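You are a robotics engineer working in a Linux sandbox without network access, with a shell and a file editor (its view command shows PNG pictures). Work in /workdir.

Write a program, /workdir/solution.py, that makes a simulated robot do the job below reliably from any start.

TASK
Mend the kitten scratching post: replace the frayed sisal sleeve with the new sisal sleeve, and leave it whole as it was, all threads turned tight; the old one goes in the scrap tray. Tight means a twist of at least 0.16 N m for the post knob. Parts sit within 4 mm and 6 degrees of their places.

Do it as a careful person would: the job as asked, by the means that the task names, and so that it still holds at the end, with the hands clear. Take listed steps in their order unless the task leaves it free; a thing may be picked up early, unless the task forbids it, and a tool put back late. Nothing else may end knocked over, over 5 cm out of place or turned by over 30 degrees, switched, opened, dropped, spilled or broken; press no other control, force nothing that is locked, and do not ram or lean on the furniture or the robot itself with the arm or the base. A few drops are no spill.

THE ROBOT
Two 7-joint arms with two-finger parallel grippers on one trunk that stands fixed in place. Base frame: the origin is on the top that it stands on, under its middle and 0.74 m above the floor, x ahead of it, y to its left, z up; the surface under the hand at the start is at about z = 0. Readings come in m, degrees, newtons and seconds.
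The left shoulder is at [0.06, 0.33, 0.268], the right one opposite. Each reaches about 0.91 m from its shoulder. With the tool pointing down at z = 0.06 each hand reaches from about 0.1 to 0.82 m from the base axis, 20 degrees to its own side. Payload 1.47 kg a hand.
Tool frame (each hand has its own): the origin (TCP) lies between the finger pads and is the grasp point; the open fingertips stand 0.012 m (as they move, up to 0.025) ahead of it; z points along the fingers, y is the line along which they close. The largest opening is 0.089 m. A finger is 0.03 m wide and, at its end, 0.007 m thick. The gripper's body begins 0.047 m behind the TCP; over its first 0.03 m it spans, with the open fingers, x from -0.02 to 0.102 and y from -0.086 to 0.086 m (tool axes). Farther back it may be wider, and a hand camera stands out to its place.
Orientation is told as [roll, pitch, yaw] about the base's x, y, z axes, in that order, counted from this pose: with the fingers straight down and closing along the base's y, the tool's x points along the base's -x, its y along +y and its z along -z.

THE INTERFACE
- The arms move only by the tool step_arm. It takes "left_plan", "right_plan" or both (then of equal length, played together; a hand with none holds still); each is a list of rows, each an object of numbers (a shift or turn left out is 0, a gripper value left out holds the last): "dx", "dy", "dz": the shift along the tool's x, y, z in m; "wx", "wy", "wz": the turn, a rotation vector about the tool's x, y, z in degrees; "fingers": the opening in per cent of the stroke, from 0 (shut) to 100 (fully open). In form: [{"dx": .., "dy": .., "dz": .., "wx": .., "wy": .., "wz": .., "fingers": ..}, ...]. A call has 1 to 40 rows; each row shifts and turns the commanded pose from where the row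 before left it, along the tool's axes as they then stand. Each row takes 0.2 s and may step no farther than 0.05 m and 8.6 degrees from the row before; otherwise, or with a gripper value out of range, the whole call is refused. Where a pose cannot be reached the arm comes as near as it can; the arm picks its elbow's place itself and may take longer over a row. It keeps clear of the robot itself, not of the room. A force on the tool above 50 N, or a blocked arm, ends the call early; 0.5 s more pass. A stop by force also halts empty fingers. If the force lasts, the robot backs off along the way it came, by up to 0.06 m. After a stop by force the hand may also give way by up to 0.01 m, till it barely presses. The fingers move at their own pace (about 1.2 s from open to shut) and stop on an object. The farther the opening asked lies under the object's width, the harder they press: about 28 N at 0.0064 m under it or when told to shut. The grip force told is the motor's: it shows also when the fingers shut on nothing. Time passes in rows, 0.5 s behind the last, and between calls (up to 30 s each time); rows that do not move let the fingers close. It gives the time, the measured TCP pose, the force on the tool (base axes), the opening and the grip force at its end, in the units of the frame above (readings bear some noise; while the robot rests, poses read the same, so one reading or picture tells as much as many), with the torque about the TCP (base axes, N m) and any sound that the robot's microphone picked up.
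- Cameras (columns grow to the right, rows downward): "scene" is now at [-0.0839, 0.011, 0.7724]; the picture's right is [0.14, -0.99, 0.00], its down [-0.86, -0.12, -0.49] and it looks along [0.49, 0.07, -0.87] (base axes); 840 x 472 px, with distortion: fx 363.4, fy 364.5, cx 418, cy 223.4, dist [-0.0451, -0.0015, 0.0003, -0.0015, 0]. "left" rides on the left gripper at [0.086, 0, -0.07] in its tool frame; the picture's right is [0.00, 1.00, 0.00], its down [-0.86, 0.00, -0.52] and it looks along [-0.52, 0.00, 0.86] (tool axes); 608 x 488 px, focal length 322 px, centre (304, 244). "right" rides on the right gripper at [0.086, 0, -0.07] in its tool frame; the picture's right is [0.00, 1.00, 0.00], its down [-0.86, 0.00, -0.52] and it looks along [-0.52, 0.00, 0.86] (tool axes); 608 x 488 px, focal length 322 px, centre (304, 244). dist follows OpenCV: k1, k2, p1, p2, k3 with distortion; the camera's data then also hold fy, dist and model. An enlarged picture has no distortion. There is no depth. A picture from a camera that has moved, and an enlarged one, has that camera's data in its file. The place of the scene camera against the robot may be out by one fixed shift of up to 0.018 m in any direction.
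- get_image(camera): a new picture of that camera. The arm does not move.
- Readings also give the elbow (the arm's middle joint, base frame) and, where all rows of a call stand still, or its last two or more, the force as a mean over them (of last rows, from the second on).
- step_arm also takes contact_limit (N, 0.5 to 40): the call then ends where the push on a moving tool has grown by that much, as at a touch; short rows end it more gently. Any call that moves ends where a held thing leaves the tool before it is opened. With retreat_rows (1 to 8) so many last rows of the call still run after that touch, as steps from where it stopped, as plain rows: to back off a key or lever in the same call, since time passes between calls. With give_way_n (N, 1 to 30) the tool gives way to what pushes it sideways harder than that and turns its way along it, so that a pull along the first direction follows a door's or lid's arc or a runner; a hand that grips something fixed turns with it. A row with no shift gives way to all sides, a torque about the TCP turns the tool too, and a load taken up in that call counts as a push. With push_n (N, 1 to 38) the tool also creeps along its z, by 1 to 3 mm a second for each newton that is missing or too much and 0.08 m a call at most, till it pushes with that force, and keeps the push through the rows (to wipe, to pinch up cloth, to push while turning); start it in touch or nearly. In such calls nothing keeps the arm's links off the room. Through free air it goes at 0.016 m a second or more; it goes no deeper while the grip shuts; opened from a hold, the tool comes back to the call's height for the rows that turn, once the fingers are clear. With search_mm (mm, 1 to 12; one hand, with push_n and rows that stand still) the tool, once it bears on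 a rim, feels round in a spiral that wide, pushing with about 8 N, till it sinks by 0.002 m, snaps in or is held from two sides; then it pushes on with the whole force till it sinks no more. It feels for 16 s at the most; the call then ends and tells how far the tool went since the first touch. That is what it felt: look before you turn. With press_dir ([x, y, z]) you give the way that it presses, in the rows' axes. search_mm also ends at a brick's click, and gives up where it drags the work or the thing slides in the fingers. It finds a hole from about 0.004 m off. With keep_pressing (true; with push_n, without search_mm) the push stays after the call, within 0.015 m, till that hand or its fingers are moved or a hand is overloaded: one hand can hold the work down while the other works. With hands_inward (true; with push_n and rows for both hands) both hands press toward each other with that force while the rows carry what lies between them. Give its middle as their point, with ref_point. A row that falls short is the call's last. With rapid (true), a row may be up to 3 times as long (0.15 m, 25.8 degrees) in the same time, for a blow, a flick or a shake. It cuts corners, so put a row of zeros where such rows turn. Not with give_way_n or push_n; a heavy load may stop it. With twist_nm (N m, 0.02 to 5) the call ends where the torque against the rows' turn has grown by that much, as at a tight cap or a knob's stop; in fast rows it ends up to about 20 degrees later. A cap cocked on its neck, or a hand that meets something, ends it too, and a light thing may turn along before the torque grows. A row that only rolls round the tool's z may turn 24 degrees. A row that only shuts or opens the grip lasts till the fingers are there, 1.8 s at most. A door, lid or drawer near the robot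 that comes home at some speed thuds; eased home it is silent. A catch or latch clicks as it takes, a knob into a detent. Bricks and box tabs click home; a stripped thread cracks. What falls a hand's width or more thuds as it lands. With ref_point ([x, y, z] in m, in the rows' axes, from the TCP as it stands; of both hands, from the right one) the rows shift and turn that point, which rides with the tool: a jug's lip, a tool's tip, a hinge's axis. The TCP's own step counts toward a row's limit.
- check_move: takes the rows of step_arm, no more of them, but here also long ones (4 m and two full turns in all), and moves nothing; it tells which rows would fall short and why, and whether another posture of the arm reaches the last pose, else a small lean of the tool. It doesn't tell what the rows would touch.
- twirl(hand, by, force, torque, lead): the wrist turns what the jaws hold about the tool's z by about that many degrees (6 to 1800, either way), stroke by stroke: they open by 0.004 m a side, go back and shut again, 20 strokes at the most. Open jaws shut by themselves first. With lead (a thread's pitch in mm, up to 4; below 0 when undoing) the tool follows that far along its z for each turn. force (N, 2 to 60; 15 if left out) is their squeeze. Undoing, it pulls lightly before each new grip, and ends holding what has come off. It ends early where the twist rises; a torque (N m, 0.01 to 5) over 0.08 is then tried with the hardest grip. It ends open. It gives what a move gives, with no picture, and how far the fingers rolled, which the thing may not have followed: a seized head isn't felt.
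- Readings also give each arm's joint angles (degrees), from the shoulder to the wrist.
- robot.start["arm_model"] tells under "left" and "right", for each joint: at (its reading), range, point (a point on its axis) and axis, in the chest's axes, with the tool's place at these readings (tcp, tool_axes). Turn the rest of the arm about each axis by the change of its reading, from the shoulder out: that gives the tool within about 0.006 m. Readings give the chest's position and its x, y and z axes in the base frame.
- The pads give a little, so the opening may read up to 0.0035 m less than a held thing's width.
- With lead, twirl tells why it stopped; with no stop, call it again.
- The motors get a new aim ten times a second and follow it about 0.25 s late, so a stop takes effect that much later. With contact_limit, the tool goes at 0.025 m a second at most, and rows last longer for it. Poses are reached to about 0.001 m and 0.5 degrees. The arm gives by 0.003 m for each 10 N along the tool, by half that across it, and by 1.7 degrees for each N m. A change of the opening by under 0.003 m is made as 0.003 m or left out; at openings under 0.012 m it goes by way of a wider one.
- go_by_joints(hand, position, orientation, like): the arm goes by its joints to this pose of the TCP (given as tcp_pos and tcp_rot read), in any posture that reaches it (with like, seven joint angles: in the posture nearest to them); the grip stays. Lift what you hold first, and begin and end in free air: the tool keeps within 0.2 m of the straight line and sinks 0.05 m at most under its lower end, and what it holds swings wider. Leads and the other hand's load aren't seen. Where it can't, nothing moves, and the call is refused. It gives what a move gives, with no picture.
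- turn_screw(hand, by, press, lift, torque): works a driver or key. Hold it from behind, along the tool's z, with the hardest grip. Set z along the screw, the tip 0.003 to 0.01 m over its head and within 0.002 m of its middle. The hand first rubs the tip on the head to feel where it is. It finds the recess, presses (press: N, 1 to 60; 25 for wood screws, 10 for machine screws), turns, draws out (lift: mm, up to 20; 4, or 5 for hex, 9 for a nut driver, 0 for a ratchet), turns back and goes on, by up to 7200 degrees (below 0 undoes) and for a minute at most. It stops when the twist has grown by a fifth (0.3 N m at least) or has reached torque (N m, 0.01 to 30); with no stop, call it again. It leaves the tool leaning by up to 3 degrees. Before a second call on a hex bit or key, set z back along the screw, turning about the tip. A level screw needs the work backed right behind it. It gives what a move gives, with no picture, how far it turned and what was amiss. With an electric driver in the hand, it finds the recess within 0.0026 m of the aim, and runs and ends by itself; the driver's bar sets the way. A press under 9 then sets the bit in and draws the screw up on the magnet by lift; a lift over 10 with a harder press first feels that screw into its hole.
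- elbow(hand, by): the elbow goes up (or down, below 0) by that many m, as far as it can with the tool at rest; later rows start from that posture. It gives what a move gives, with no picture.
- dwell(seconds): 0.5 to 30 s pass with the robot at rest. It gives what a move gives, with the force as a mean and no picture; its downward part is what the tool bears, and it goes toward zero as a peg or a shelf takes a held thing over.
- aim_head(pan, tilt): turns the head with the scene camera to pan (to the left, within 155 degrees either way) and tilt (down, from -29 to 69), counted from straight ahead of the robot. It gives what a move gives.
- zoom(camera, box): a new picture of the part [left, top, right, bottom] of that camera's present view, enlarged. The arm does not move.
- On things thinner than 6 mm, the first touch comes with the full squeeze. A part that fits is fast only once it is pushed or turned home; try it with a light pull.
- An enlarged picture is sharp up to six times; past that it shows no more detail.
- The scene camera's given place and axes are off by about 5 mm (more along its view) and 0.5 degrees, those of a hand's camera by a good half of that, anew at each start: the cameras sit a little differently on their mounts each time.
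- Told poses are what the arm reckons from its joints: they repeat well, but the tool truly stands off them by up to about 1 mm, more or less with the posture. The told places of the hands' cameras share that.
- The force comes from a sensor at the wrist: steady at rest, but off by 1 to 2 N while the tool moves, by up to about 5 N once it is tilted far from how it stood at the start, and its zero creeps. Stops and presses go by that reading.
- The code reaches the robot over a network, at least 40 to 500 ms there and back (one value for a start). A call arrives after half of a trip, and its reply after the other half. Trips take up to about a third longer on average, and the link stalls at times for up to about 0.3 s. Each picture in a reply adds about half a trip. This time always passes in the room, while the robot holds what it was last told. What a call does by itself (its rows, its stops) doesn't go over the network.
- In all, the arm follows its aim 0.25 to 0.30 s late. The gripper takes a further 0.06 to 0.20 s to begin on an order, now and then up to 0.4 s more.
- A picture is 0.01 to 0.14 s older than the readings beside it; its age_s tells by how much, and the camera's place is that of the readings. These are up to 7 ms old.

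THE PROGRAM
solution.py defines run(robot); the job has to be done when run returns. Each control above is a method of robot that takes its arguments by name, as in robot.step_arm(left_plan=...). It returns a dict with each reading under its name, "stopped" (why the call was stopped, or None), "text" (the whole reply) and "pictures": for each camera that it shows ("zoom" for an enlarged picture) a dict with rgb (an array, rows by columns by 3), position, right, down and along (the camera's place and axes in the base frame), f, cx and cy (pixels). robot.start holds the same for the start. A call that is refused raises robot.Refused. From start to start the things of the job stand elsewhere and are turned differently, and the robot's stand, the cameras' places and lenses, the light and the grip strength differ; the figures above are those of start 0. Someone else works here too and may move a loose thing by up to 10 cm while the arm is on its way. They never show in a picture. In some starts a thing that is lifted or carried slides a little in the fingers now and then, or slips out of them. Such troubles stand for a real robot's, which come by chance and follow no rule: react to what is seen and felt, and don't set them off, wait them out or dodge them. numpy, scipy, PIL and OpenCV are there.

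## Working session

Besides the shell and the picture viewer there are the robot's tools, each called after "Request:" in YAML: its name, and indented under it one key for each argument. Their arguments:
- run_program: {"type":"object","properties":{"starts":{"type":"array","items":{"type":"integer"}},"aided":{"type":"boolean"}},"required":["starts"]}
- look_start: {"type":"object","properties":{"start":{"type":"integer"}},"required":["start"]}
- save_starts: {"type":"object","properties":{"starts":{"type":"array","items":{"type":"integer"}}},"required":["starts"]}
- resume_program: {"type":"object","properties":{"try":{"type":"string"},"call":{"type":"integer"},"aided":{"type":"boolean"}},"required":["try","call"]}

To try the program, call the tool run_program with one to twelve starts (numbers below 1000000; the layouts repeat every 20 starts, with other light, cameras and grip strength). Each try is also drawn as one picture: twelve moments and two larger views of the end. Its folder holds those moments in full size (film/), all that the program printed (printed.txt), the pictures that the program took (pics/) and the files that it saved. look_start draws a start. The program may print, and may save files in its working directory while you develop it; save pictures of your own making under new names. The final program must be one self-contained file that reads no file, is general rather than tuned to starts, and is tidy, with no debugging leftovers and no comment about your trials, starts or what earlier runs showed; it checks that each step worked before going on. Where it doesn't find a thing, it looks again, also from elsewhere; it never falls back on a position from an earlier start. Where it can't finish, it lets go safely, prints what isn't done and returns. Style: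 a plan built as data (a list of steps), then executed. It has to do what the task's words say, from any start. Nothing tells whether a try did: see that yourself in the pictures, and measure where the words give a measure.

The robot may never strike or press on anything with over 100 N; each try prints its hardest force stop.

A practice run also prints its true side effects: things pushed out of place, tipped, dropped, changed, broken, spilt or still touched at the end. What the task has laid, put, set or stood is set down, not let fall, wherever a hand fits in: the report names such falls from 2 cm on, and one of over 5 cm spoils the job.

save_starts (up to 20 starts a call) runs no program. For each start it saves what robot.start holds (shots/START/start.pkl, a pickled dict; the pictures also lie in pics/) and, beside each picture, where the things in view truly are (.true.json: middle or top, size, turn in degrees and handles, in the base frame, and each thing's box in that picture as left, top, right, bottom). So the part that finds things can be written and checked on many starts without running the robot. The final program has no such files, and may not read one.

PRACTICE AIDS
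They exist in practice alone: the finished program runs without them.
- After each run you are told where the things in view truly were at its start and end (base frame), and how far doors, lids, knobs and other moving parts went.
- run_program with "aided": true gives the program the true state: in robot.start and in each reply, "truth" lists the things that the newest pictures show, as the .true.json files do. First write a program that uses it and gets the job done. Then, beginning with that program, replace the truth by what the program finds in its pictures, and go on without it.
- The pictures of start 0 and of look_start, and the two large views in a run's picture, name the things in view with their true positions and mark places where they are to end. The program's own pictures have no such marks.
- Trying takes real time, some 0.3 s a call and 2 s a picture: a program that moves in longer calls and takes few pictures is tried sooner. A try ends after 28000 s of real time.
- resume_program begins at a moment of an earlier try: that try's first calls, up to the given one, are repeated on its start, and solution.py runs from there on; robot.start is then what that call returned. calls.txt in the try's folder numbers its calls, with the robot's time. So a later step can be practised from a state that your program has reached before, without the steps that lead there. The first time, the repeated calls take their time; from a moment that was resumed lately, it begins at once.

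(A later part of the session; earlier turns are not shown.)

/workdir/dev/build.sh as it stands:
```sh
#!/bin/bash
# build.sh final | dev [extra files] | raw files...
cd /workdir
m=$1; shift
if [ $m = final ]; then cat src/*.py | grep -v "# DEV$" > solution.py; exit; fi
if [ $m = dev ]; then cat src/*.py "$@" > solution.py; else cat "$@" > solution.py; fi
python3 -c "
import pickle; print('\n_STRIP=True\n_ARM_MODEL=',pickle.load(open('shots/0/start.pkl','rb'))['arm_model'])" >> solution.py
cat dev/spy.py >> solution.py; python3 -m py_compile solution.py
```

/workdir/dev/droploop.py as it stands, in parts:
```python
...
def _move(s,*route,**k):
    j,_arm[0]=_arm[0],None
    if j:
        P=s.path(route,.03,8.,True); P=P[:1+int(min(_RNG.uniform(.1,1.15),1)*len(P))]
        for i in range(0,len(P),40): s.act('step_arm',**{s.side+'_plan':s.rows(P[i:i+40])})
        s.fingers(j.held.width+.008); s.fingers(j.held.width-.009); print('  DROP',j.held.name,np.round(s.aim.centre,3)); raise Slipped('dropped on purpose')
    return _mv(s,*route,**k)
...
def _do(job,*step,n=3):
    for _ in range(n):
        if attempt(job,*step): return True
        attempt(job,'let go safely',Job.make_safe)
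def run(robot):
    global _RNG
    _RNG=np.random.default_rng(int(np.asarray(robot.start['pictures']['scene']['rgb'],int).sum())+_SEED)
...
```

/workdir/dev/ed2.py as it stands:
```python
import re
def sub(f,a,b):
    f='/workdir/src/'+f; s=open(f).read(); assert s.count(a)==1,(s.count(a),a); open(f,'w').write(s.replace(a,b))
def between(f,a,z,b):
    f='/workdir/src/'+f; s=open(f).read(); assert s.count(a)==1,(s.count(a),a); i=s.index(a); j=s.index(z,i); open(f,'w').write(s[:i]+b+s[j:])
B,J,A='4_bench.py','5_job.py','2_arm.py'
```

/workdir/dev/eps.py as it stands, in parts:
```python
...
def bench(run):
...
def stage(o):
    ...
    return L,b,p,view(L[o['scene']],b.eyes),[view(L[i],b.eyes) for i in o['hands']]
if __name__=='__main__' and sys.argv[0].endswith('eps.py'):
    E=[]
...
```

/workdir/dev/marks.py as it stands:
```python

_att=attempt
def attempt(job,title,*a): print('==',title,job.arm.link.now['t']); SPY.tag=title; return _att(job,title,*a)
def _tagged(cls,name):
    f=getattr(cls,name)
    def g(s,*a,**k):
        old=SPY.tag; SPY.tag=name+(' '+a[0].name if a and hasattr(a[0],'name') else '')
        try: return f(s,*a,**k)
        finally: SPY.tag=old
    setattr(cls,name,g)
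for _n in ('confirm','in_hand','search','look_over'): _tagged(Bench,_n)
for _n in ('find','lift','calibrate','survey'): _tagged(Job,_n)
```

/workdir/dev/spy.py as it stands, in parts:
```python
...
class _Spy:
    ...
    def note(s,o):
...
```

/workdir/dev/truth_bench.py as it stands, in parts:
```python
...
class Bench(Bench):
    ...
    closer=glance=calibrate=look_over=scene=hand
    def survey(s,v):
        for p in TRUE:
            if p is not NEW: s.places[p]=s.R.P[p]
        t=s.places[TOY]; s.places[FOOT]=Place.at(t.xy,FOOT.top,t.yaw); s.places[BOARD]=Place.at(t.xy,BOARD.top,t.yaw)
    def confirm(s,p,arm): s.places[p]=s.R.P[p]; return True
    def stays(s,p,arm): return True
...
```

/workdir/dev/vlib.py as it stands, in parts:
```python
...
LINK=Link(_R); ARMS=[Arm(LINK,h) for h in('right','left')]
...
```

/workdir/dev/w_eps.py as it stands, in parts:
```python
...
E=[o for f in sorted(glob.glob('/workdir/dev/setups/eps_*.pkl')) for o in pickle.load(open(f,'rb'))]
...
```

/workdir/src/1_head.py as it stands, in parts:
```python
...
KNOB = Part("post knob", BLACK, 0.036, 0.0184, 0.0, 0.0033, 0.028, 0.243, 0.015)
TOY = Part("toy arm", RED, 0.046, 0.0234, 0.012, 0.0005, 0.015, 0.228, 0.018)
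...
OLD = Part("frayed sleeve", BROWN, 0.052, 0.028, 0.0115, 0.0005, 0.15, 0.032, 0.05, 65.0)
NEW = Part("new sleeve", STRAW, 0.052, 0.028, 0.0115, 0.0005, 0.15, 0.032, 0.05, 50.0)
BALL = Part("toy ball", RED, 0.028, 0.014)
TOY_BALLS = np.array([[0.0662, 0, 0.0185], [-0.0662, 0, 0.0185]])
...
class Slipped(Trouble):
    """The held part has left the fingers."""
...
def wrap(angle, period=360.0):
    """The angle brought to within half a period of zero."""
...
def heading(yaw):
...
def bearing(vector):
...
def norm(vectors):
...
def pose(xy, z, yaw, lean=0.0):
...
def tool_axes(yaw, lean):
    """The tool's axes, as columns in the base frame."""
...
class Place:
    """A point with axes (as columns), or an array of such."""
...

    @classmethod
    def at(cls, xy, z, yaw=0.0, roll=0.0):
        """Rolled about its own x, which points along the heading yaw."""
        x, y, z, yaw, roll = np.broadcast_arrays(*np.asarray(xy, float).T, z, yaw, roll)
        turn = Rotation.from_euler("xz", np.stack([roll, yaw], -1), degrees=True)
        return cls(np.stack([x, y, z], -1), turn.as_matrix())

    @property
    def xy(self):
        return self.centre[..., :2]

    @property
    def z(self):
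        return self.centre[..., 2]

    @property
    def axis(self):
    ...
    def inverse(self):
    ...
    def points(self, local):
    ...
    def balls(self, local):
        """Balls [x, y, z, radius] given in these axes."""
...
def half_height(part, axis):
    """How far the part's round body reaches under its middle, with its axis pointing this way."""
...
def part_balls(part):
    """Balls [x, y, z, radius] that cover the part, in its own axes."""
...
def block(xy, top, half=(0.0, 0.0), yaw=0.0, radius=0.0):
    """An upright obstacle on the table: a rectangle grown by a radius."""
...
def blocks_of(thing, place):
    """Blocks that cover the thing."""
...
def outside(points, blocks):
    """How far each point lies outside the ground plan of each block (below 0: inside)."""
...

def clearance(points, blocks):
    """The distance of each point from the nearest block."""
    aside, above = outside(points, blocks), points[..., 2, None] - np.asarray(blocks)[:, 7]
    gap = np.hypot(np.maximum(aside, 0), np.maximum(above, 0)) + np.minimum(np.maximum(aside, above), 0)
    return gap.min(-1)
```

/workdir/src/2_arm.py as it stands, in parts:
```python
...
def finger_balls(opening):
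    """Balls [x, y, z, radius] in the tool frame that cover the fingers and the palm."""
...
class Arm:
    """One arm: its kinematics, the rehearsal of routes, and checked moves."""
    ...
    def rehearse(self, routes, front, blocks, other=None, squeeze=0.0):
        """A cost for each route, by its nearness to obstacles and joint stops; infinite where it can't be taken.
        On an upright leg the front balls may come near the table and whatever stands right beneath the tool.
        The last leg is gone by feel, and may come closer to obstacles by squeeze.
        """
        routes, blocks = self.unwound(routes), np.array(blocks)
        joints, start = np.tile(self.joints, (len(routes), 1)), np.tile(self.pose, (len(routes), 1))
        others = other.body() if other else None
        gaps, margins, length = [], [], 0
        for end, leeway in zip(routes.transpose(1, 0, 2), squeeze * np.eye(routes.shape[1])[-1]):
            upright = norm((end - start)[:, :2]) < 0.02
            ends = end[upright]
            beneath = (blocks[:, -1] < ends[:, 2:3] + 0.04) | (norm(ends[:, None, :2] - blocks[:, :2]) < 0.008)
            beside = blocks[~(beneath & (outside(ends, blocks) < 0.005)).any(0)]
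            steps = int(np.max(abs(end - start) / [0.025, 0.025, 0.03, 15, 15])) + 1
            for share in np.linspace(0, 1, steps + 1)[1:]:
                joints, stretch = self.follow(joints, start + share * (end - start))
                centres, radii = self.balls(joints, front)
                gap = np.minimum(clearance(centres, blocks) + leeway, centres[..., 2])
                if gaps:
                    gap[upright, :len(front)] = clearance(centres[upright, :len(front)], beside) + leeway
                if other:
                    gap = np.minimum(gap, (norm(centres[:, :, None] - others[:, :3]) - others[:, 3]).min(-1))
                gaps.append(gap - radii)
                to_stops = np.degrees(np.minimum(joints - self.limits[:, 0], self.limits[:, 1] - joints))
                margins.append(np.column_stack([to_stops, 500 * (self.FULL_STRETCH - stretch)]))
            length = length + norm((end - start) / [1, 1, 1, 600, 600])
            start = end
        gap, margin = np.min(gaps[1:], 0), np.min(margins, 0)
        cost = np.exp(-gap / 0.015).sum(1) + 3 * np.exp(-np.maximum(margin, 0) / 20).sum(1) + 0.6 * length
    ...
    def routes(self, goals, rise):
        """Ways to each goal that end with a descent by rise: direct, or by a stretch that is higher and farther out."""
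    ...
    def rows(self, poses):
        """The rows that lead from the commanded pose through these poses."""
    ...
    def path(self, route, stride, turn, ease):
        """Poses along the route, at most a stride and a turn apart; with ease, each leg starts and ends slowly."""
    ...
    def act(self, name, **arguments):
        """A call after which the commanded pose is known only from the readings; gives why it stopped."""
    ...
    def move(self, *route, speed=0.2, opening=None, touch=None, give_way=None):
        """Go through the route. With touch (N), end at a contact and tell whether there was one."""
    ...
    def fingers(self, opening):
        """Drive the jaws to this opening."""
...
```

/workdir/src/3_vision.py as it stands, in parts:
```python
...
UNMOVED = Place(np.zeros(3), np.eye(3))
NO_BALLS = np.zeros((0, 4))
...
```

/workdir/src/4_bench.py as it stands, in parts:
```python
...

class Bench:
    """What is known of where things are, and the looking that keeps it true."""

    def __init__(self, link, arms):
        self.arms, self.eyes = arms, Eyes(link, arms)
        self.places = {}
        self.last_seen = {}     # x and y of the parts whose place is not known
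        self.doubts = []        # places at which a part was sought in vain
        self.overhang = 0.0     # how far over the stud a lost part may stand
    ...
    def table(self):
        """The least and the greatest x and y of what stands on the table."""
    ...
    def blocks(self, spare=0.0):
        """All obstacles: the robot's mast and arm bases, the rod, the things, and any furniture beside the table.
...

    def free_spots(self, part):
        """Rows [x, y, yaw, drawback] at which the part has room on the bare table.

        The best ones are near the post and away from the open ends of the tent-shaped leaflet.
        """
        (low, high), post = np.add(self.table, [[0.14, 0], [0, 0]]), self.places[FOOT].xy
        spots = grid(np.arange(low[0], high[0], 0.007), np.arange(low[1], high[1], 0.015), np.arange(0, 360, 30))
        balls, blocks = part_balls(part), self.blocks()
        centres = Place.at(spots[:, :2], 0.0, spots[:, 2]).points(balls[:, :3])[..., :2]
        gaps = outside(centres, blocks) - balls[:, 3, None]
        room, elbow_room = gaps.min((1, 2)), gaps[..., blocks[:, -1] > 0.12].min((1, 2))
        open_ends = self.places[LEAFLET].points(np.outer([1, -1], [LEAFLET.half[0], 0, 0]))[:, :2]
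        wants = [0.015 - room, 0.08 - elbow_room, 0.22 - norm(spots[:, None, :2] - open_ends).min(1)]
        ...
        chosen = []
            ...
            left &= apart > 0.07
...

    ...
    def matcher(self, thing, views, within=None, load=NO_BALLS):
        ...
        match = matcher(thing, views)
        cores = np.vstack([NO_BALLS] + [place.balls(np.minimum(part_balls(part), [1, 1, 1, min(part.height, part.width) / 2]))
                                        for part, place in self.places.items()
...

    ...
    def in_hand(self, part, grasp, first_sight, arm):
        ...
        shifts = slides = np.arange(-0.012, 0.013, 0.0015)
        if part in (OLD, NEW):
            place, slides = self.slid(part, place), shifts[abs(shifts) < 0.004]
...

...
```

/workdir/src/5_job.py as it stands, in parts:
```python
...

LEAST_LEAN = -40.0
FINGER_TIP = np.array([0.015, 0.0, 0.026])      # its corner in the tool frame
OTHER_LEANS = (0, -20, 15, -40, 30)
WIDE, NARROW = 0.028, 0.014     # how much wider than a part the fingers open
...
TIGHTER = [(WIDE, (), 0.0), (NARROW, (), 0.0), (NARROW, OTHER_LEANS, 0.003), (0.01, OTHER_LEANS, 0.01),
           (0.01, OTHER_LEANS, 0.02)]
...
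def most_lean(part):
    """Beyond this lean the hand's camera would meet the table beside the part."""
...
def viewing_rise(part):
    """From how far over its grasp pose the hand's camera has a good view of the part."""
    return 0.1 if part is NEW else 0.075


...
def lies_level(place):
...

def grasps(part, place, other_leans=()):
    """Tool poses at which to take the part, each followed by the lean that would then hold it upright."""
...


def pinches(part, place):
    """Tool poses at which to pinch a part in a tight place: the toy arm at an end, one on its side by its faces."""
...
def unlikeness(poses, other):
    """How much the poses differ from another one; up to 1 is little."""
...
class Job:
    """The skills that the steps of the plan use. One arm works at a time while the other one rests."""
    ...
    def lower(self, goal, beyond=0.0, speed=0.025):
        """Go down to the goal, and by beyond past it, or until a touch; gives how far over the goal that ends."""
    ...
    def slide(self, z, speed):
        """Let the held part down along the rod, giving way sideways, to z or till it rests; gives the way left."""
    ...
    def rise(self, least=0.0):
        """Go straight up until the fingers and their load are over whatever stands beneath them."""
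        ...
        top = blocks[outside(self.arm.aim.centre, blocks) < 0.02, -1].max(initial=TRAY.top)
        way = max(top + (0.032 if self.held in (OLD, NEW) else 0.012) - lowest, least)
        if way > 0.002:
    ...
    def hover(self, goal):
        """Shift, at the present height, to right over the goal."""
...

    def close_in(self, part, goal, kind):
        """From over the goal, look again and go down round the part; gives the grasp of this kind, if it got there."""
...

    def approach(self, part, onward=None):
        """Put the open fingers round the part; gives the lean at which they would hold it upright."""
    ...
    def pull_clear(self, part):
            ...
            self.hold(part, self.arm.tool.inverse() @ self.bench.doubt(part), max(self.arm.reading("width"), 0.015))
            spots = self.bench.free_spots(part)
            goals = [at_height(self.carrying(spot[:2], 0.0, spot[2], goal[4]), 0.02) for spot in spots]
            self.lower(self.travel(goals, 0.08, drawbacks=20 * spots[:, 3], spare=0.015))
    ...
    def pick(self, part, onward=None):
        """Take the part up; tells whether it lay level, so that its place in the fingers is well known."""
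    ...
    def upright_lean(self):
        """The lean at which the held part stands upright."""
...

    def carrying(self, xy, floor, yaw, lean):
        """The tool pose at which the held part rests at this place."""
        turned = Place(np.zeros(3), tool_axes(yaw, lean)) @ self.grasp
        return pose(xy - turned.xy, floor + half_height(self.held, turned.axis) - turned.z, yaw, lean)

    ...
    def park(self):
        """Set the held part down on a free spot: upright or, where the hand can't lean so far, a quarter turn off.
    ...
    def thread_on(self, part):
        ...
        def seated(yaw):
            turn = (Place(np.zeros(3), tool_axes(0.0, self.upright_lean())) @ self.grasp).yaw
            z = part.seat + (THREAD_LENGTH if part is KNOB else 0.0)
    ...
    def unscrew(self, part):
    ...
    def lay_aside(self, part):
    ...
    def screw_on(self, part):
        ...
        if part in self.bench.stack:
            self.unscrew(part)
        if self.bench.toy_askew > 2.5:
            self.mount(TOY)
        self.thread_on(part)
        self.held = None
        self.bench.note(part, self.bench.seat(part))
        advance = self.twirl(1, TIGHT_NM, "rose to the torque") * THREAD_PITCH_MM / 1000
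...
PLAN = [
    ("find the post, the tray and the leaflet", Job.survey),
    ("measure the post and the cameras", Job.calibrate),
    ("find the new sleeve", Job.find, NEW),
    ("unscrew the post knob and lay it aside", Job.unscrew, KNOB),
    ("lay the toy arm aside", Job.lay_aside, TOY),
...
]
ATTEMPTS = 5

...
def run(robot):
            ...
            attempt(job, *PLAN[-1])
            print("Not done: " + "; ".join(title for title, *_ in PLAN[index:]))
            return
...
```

```bash
cd /workdir && cp -r src dev/src_029 && cat > /tmp/e.py <<'E'
exec(open('/workdir/dev/ed2.py').read())
H='1_head.py'
between(H,'def clearance(points, blocks):','    return gap.min(-1)','''def clearance(points, blocks):
    """The distance of each point from each block."""
    aside, above = outside(points, blocks), points[..., 2, None] - np.asarray(blocks)[:, 7]
''')
sub(H,'    return gap.min(-1)','    return np.hypot(np.maximum(aside, 0), np.maximum(above, 0)) + np.minimum(np.maximum(aside, above), 0)')
between(A,'            upright = norm((end - start)[:, :2]) < 0.02','            steps = int','''            upright = norm((end - start)[:, None, :2]) < 0.02
            beneath = (blocks[:, -1] < end[:, 2:3] + 0.04) | (norm(end[:, None, :2] - blocks[:, :2]) < 0.008)
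            waived = upright & np.insert(beneath & (outside(end, blocks) < 0.005), 0, True, 1)
''')
between(A,'                gap = np.minimum(clearance(centres, blocks) + leeway','                if other:','''                gap = np.dstack([centres[..., 2], clearance(centres, blocks) + leeway])
                if gaps:
                    gap[:, :len(front)] += waived[:, None]
                gap = gap.min(2)
''')
between(B,'    def free_spots(self, part):','        The best ones','''    def free_spots(self, part, turned=UNMOVED):
        """Rows [x, y, yaw, drawback] at which the part, turned this way at yaw 0, has room on the bare table.

''')
sub(B,'balls, blocks = part_balls(part), self.blocks()','balls, blocks = Place(np.zeros(3), turned.axes).balls(part_balls(part)), self.blocks()')
between(B,'        cores = np.vstack([NO_BALLS]','    def survey','''        others = [part for part in self.places if isinstance(part, Part) and part not in (thing, within)]

        def measure(places, tolerance):
            taken = sum(is_within(part, self.places[part], places.centre) for part in others if isinstance(thing, Part))
            return match(places, tolerance) - taken

        return measure

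''')
sub(B,'class Bench:','''def is_within(part, place, points):
    """Whether the points lie in the round body of a part at this place."""
    local = place.inverse().points(points)
    return (norm(local[:, :2]) < part.width / 2) & (abs(local[:, 2]) < part.height / 2)


class Bench:''')
sub(B,'''    @property
    def toy_askew(self):''','''    def under_toy(self, part):
        """Whether the toy arm, on the post, is in the way of a hand that comes down on the part."""
        return TOY in self.stack and outside(self.places[part].centre, blocks_of(TOY, self.places[TOY])).min() < 0.035

    @property
    def toy_askew(self):''')
sub(J,'''            self.unscrew(part)
        if self.bench.toy_askew > 2.5:''','''            self.unscrew(part)
        if self.bench.places[part].z < TOY.seat and self.bench.under_toy(part):
            self.lay_aside(TOY)
            self.pick(part)
            self.park()
        if self.bench.toy_askew > 2.5:''')
sub(J,'return 0.1 if part is NEW else 0.075','return 0.1 if part in SLEEVES else 0.075')
sub(J,'self.held in (OLD, NEW)','self.held in SLEEVES'); sub(B,'part in (OLD, NEW)','part in SLEEVES')
sub(H,'BALL = Part','SLEEVES = (OLD, NEW)\nBALL = Part')
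sub(J,'''                return True
        return self.bench.confirm(part, self.arm)''','''                return True
        elif self.arm.pose[4] > VIEWING_LEAN + 8 and lies_level(self.bench.places[part]):
            self.arm.move([*self.arm.pose[:4], VIEWING_LEAN], speed=0.06)
        return self.bench.confirm(part, self.arm)''')
sub(J,'LEAST_LEAN = -40.0\n','LEAST_LEAN = -40.0\nVIEWING_LEAN = 50.0     # beyond it the hand\'s camera looks over what stands beneath the fingers\n')
between(J,'    def close_in(self','    def approach','''    def get_round(self, part, goal):
        """Lower the open fingers round the part; tells whether they got there.

        From the second try on they give way to what they meet, and so wedge in beside a part that lies against it.
        """
        left = self.lower(goal)
        if part in self.bench.stack:
            return left < 0.005
        if 0.005 <= left < part.width and len(self.tried) > 1:
            left = self.slide(goal[2], 0.01) - 0.012 * (part in SLEEVES)
            print('  WEDGE', part.name, round(1000 * (self.arm.aim.z - goal[2])), np.round(1000 * (self.arm.aim.xy - goal[:2])))  # DEV
        return left < 0.005 and self.bench.stays(part, self.arm)

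    def close_in(self, part, goal, kind):
        """From over the goal, look again and go down round the part; gives the grasp of this kind, if it got there."""
        self.tried.append(goal)
        if self.confirm(part):
            options = kind(part, self.bench.places[part])
            changes = unlikeness(options, goal)
            if (changes < 1).any():
                option = options[np.argmin(changes)]
                self.hover(option[:5])
                if self.get_round(part, option[:5]):
                    return option
                self.rise(0.05)
        return None

''')
sub(J,'''        turned = Place(np.zeros(3), tool_axes(yaw, lean)) @ self.grasp
        return pose''','''        turned = self.turned(yaw, lean)
        return pose''')
sub(J,'''    def carrying(self''','''    def turned(self, yaw, lean):
        """The held part's place, counted from the grasp point, with the tool turned this way."""
        return Place(np.zeros(3), tool_axes(yaw, lean)) @ self.grasp

    def carrying(self''')
sub(J,'(Place(np.zeros(3), tool_axes(0.0, self.upright_lean())) @ self.grasp).yaw','self.turned(0.0, self.upright_lean()).yaw')
sub(J,'''            spots = self.bench.free_spots(part)
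            goals = [at_height''','''            spots = self.bench.free_spots(part, self.turned(0.0, goal[4]))
            goals = [at_height''')
sub(J,'''        spots = self.bench.free_spots(part)
        goals = [self.carrying''','''        spots = self.bench.free_spots(part, self.turned(0.0, lean))
        goals = [self.carrying''')
sub(J,'ATTEMPTS = 5','ATTEMPTS = 7')
E
python3 /tmp/e.py; grep -n "clearance" src/*.py dev/*.py | cut -c1-100; cat dev/fakeall.sh; bash dev/fakeall.sh 2>&1 | tail -22
```

```text
src/1_head.py:243:def clearance(points, blocks):
src/2_arm.py:138:                gap = np.dstack([centres[..., 2], clearance(centres, blocks) + leew
export OMP_NUM_THREADS=1; cd /workdir
(python3 dev/fakewhy.py 0 1 2 3 4 5 6 7 8 9 > /tmp/fa &  python3 dev/fakewhy.py 10 11 12 13 14 15 16 17 18 19 > /tmp/fb; wait); cat /tmp/fa /tmp/fb | sed 's/The scratching post is mended./ok/' | cut -c1-150 | paste -s -d'|'
0 ok 321.2|1 ok 301.6|2 ok 336.0|3   untwist|ok 302.6|4 ok 318.4|5 ok 320.2|6 ok 323.0|7   untwist|ok 303.4|8 ok 315.2|9 ok 307.8|10 ok 321.6|11 ok 302.6|12 ok 299.8|13 ok 320.2|14 ok 304.0|15 ok 291.4|16   untwist|ok 332.6|17 ok 317.0|18   untwist|ok 324.6|19 ok 303.6
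```

```bash
cd /workdir && cat > dev/r_eps.py <<'E'
exec(open('/workdir/dev/w_eps.py').read())
out=[]
for k in range(int(sys.argv[1]),len(E),2):
    o=E[k]; L,b,p,S,H=stage(o); pl=Place(*o['place']); b.note(p,pl); LINK.now=L[o['scene']]['now']
    for a in ARMS: a.aim=a.tool
    r='NONE'
    for i,(m,leans,sq) in enumerate(TIGHTER):
        side=p is TOY and pl.tilt>50
        G=pinches(p,pl) if side else grasps(p,pl,leans)[:,:5]
        if any(np.isfinite(a.rehearse(a.routes(G,viewing_rise(p)),finger_balls((.036 if side else p.width)+m),b.blocks(),o2,sq)).any() for a,o2 in (ARMS,ARMS[::-1])): r=i; break
    out.append('%d%s:%s'%(k,p.name[:1],r))
print(*out)
E
export OMP_NUM_THREADS=1; sed -i "s/sys.argv\[0\].endswith('eps.py')/sys.argv[0].endswith('\/eps.py')/" dev/eps.py; ls dev/setups/eps*; (python3 dev/r_eps.py 0 & python3 dev/r_eps.py 1; wait)
```

```text
dev/setups/eps_028.pkl
dev/setups/eps_029.pkl
dev/setups/eps_1.pkl
dev/setups/eps_19.pkl
dev/setups/eps_2,2,3.pkl
dev/setups/eps_2,3.pkl
dev/setups/eps_2.pkl
1n:2 3f:0 5n:0 7b:0 9t:3 11f:0 13n:0 15n:2 17n:0 19f:3 21f:0 23n:0 25t:0 27f:0 29n:0 31o:2 33t:0 35t:0 37t:0 39f:0 41f:0 43f:0 45n:2 47o:2 49b:0 51t:0 53f:0 55f:0 57f:0 59n:0 61b:0 63t:0 65f:2 67f:2 69f:NONE
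0f:0 2f:0 4n:0 6o:0 8t:2 10f:0 12f:0 14n:0 16f:0 18n:1 20t:0 22n:0 24n:2 26f:0 28f:0 30n:0 32b:2 34t:0 36t:0 38f:4 40f:0 42f:0 44f:0 46n:0 48o:0 50t:0 52t:0 54f:0 56f:2 58n:0 60o:2 62t:0 64p:NONE 66f:2 68f:4
```

```bash
cd /workdir && rm dev/setups/eps_1*.pkl dev/setups/eps_2*.pkl; OMP_NUM_THREADS=1 python3 dev/w_eps.py 69 68 38 19
```

```text
69 frayed sleeve [0.415 0.023 0.031] [ 0.136  0.991 -0.003]
  r 82/-25:h9=-3 82/0:f7=0 82/-20:f7=-3 82/15:f7=-2 82/-40:h10=-16 82/30:h6=-13,J6 -97/80:h10=-74,J8 -97/0:f3=0 -97/-20:f3=-3 -97/15:f3=-2 -97/-40:f3=-4 -97/30:f3=-2 -97/-24:f0=0 -97/0:f2=-2 -97/-20:f0=0 -97/15:f2=-3 -97/-40:f0=0 -97/30:h6=-12 82/80:h6=-71 82/0:f6=-2 82/-20:f6=-3 82/15:f6=0 82/-40:h9=-25 82/30:f5=0,J6
  l 82/-25:f7=-2 82/0:f7=0 82/-20:f7=-3 82/15:f7=-2 82/-40:f7=-2 82/30:h6=-13 -97/80:h6=-71 -97/0:f3=0 -97/-20:f3=-3 -97/15:f3=-2 -97/-40:f3=-4 -97/30:f3=-2 -97/-24:f0=0 -97/0:f2=-2 -97/-20:f0=0 -97/15:f2=-3 -97/-40:f0=0 -97/30:h6=-12 82/80:h6=-70,J8 82/0:f6=-2 82/-20:h8=-4 82/15:f6=0 82/-40:f7=-6 82/30:f5=0
68 frayed sleeve [0.41  0.023 0.032] [-0.137 -0.989  0.047]
  r -97/-22:OK8 -97/0:f2=1 -97/-20:OK8 -97/15:f3=0 -97/-40:OK7 -97/30:h6=-7 82/80:h6=-68 82/0:f6=1 82/-20:f7=0 82/15:f6=1 82/-40:h9=-23 82/30:J6 82/-27:h9=-5 82/0:f7=1 82/-20:h9=1 82/15:f7=0 82/-40:h10=-13 82/30:h6=-17,J6 -97/80:h10=-72,J8 -97/0:f3=1 -97/-20:f3=0 -97/15:f3=1 -97/-40:f3=0 -97/30:OK7
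  l -97/-22:OK7 -97/0:f2=1 -97/-20:OK7 -97/15:h8=-4 -97/-40:OK7 -97/30:h6=-7 82/80:h6=-68,J8 82/0:f6=1 82/-20:h8=-5 82/15:f6=1 82/-40:f7=-1 82/30:OK6 82/-27:OK7 82/0:f7=1 82/-20:f7=1 82/15:f7=0 82/-40:f7=0 82/30:h6=-17 -97/80:h6=-73 -97/0:f3=1 -97/-20:f3=0 -97/15:f3=1 -97/-40:f3=0 -97/30:OK7
38 frayed sleeve [0.466 0.021 0.031] [0.156 0.985 0.072]
  r 80/-20:f1=-3 80/0:f1=-4 80/-20:f1=-3 80/15:f1=-2 80/-40:h10=-14,J8 80/30:h6=-5,J6 -99/80:h10=-60,J8 -99/0:f4=-4 -99/-20:f5=-1 -99/15:f4=-4 -99/-40:f5=-5 -99/30:f4=-1 -99/-29:OK7 -99/0:OK6 -99/-20:OK7 -99/15:OK6 -99/-40:f3=-2 -99/30:h6=-18 80/80:h6=-75 80/0:OK7 80/-20:J7 80/15:OK7 80/-40:f7=-2 80/30:OK8
  l 80/-20:f1=-3 80/0:f1=-4 80/-20:f1=-3 80/15:f1=-2 80/-40:f7=-1 80/30:h6=-5 -99/80:h6=-68 -99/0:f4=-4 -99/-20:f5=-1 -99/15:f4=-4 -99/-40:f5=-5 -99/30:f4=-1 -99/-29:OK7 -99/0:OK6 -99/-20:OK6 -99/15:OK7 -99/-40:f3=-2 -99/30:h6=-18 80/80:h6=-70,J8 80/0:OK6 80/-20:OK6 80/15:OK5 80/-40:f7=-2 80/30:OK5
19 frayed sleeve [0.019 0.173 0.025] [0.718 0.696 0.005]
  r 44/-24:h5=-53 44/0:h5=-16 44/-20:h5=-54 44/15:h9=-11 44/-40:h0=-54 44/30:h9=-87 -135/80:h6=-45,J8 -135/0:h10=-91 -135/-20:h9=-100 -135/15:h10=-69 -135/-40:h8=-90 -135/30:h3=-49 -135/-25:h8=-102 -135/0:h9=-102 -135/-20:h8=-102 -135/15:h9=-100 -135/-40:h5=-81 -135/30:h5=-33 44/80:h5=-82 44/0:h9=-47 44/-20:h5=-6 44/15:h8=-101 44/-40:h5=-50 44/30:h8=-88
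  l 44/-24:h9=-105,J2,J4,J8 44/0:h9=-91,J4 44/-20:h9=-108,J2,J4,J8 44/15:h9=-49,J4 44/-40:h9=-90,J2,J4 44/30:h6=-12 -135/80:h6=-77 -135/0:h12=-92,J2,J4,J6 -135/-20:h12=-94,J2 -135/15:h12=-95,J2,J4,J6,J8 -135/-40:h12=-82,J2 -135/30:h9=-99,J2,J4,J8 -135/-25:h5=-21 -135/0:OK7 -135/-20:h5=-6 -135/15:h9=-42,J4 -135/-40:h5=-58 -135/30:h9=-90,J2,J4 44/80:h9=-104 44/0:h9=-8 44/-20:h9=-75,J4 44/15:h6=0 44/-40:h9=-120,J2,J4,J8 44/30:h5=-34
```

```bash
cd /workdir && cat > /tmp/e.py <<'E'
exec(open('/workdir/dev/ed2.py').read())
sub(J," - 0.012 * (part in SLEEVES)","")
between(J,'def grasps(','def pinches','''def grasp_point(part, place, axis, yaw, lean):
    """Where to hold the part: a sleeve near its end, a squat part with the fingertips, which keep off the ground."""
    if part in SLEEVES:
        return place.centre + part.grip * axis
    tool = tool_axes(yaw, lean)
    point = place.centre - (part.grip if lies_level(place) else min(part.grip, 0.014)) * tool[:, 2]
    if lean:
        point[2] = max(point[2], place.z - half_height(part, axis) + FINGER_TIP @ abs(tool[2]))
    return point


def grasps(part, place, other_leans=()):
    """Tool poses at which to take the part, each followed by the lean that would then hold it upright.

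    The other leans are for tight places; with them, a lying sleeve is held less deep.
    """
    options = []
    ends = [place.axis] if part in (KNOB, TOY) else [axis for axis in (place.axis, -place.axis) if axis[2] > -0.4]
    for axis in ends:
        if part is TOY:
            yaws = place.yaw + np.array([0, 180])
        elif norm(axis[:2]) < 0.1:
            yaws = place.yaw + np.arange(0, 360, 18 if other_leans else 45 if part is KNOB else 36)
        else:
            yaws = bearing(axis) + np.array([0, 180])
        for yaw in yaws:
            slope = wrap(np.degrees(np.arctan2(axis[:2] @ heading(yaw), axis[2])) - 30) + 30
            for other, lean in enumerate((np.clip(part.lean - slope, LEAST_LEAN, most_lean(part)), *other_leans)):
                shallow = 0.012 if other and part in SLEEVES and axis[2] < 0.4 else 0.0
                options.append([*grasp_point(part, place, axis, yaw, lean) + [0, 0, shallow], yaw, lean, lean + slope])
    return np.array(options)


''')
E
python3 /tmp/e.py; OMP_NUM_THREADS=1 python3 dev/w_eps.py 69 | cut -c1-400; cat dev/spy.py | head -70; grep -n "DROP" runs/029_start{1,8,4}/log.txt
```

```text
69 frayed sleeve [0.415 0.023 0.031] [ 0.136  0.991 -0.003]
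  r 82/-25:h9=-3 82/0:OK7 82/-20:OK7 82/15:OK7 82/-40:h10=-8 82/30:h6=-1,J6 -97/80:h10=-74,J8 -97/0:OK6 -97/-20:OK7 -97/15:OK5 -97/-40:f3=0 -97/30:OK6 -97/-24:f0=0 -97/0:f3=0 -97/-20:OK7 -97/15:f3=0 -97/-40:OK6 -97/30:h6=0 82/80:h6=-71 82/0:f7=0 82/-20:f7=0 82/15:f7=1 82/-40:h9=-15 82/30:J6
  l 82/-25:f7=-2 82/0:OK6 82/-20:OK6 82/15:OK6 82/-40:f7=0 82/30:h6=-1 -97/80:h6=-71 -97/0:OK6 -97/-20:OK6 -97/15:OK6 -97/-40:f3=0 -97/30:OK6 -97/-24:f0=0 -97/0:f3=0 -97/-20:OK7 -97/15:f3=0 -97/-40:OK7 -97/30:h6=0 82/80:h6=-70,J8 82/0:f7=0 82/-20:h8=-1 82/15:f7=1 82/-40:f7=0 82/30:OK5

# ---- dev wrapper
import pickle as _pk, io as _io, contextlib as _cl, traceback as _tb, time as _tm
class _Spy:
    def __init__(s,r):
        s.r=r; s.Refused=r.Refused; s.start=r.start; s.T={}; s.tag=''; s.n=0; s.log=[]; s.now=r.start; s.note(r.start)
        if 'arm_model' not in s.start: s.start=dict(s.start,arm_model=_ARM_MODEL)
    def note(s,o):
        for t in o.get('truth') or []:
            old=s.T.get(t['name']); s.T[t['name']]=t
            k=lambda t:(t.get('centre',t.get('top')),t['yaw'],t.get('tilt'))
            if old and (max(abs(a-b) for a,b in zip(k(old)[0],k(t)[0]))>.0005 or abs(wrap(old['yaw']-t['yaw']))>.5 or old.get('tilt')!=t.get('tilt')): print('      T',t['name'],*k(t))
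    def __getattr__(s,name):
        def f(**k):
            o=getattr(s.r,name)(**k); s.n+=1
            if 'left_tcp_pos' in o:
                s.now=o; h=k.get('hand') or ('left' if 'left_plan' in k else 'right')
                ex=[l for l in o['text'].split('\n') if not l.startswith(('left','right','chest','head','t:','stopped'))]
                print(f"   #{s.n} {name[:5]} {h[0]} t{o['t']}",o[h+'_tcp_pos'],o[h+'_tcp_rot'],'F',o[h+'_wrist_force'],'w',o[h+'_width'],o[h+'_grasp_force'],'q',[round(x) for x in o[h+'_joint angles']],(o['stopped'] or '').replace('the force on the tool changed by as much as was asked','TOUCH').split(';')[0],*ex)
            elif name=='check_move': print(f'   #{s.n} check',o['text'][:150])
            else:
                print(f'   #{s.n} pic{len(s.log)}',k,s.tag)
            s.note(o)
            for p in (o.get('pictures') or {}).values():
                s.log.append(dict(tag=s.tag,n=s.n,args=k,cam={a:b for a,b in p.items() if a!='rgb'},truth=dict(s.T),seen=[t['name'] for t in o.get('truth') or []],now={a:b for a,b in s.now.items() if a not in('pictures','text','truth')}))
            if _STRIP: o={a:b for a,b in o.items() if a!='truth'}
            return o
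        return f
_run=run
def run(robot):
    global SPY
    SPY=spy=_Spy(robot); buf=_io.StringIO(); t0=_tm.time()
    try:
        with _cl.redirect_stdout(buf):
            try: _run(spy)
            except Exception: print('CRASH',_tb.format_exc())
    finally:
        open('log.txt','w').write(buf.getvalue()); _pk.dump(spy.log,open('pics.pkl','wb'))
        print('\n'.join(l[:200] for l in buf.getvalue().split('\n') if l and not l.startswith(('  ','==')))[-130:], 'real %d s'%(_tm.time()-t0))
runs/029_start1/log.txt:219:  DROP frayed sleeve [ 0.314 -0.022  0.278]
runs/029_start8/log.txt:211:  DROP frayed sleeve [ 0.314 -0.022  0.279]
runs/029_start4/log.txt:215:  DROP frayed sleeve [0.306 0.006 0.322]
runs/029_start4/log.txt:454:  DROP new sleeve [0.288 0.072 0.416]
runs/029_start4/log.txt:526:  DROP new sleeve [0.345 0.051 0.388]
runs/029_start4/log.txt:657:  DROP oak ring [0.308 0.005 0.295]
runs/029_start4/log.txt:805:  DROP brush ring [ 0.293 -0.158  0.162]
runs/029_start4/log.txt:1017:  DROP toy arm [0.287 0.07  0.313]
runs/029_start4/log.txt:1118:  DROP toy arm [0.288 0.073 0.314]
runs/029_start4/log.txt:1269:  DROP post knob [0.324 0.034 0.33 ]
```

```bash
cd /workdir && cat > dev/droprun.py <<'E'

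# the real job with deliberate drops (dev)
_mv=Arm.move; _arm=[None]; _left={}
def _move(s,*route,**k):
    j,_arm[0]=_arm[0],None
    if j:
        P=s.path(route,.03,8.,True); P=P[:1+int(min(_RNG.uniform(.05,1.1),1)*len(P))]
        for i in range(0,len(P),40): s.act('step_arm',**{s.side+'_plan':s.rows(P[i:i+40])})
        _left[_step[0]]-=1
        s.fingers(j.grip_width+.008); s.fingers(j.grip_width-.009); print('  DROP',j.held.name,np.round(s.aim.centre,3)); raise Slipped('dropped on purpose')
    return _mv(s,*route,**k)
Arm.move=_move
_tr=Job.travel; _step=['']
def _travel(j,*a,**k):
    if j.held and _left.get(_step[0],0)>0 and _RNG.random()<.8: _arm[0]=j
    try: return _tr(j,*a,**k)
    finally: _arm[0]=None
Job.travel=_travel
_att2=attempt
def attempt(job,title,*a): _step[0]=title; return _att2(job,title,*a)
_run0=run
def run(robot):
    global _RNG
    _RNG=np.random.default_rng(int(np.asarray(robot.start['pictures']['scene']['rgb'],int).sum())+_SEED)
    for i in _RNG.choice(np.arange(3,13),_N,p=np.divide(_W,sum(_W))): _left[PLAN[i][0]]=min(2,_left.get(PLAN[i][0],0)+1)
    _run0(robot)
_SEED,_N,_W=5,5,[2,1,1,1,2,3,1,1,2,2]
E
cat > dev/ev3.py <<'E'
# ev3.py NNN : troubles of each run with log line numbers
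import sys,glob,re,os
for r in sorted(glob.glob('/workdir/runs/%s*'%sys.argv[1]),key=lambda r:int(r.split('start')[1])):
    out=[]; step=''
    for i,l in enumerate(open(r+'/log.txt').read().split('\n'),1):
        w=l.split()
        if not w: continue
        if w[0] in('DROP','WEDGE','PINCH','NOWAY','NOPINCH'): x=(w[0]+' '+w[1][:3]+' '+str(i)) if w[0]=='DROP' else w[0][:3].lower()
        elif not l.startswith((' ','==')) and 'on purpose' not in l: x=('OK' if 'mended' in l else 'FAIL' if l.startswith('Not done') else '%d '%i+re.sub(r'\bthe ','',l.split(': ',1)[-1])[:46])
        else: continue
        if out and out[-1].rstrip('+')==x: out[-1]+='+'
        else: out.append(x)
    print(r.split('start')[1]+':','|'.join(out))
E
bash dev/build.sh dev dev/marks.py dev/droprun.py
```

```text
(no output)
```

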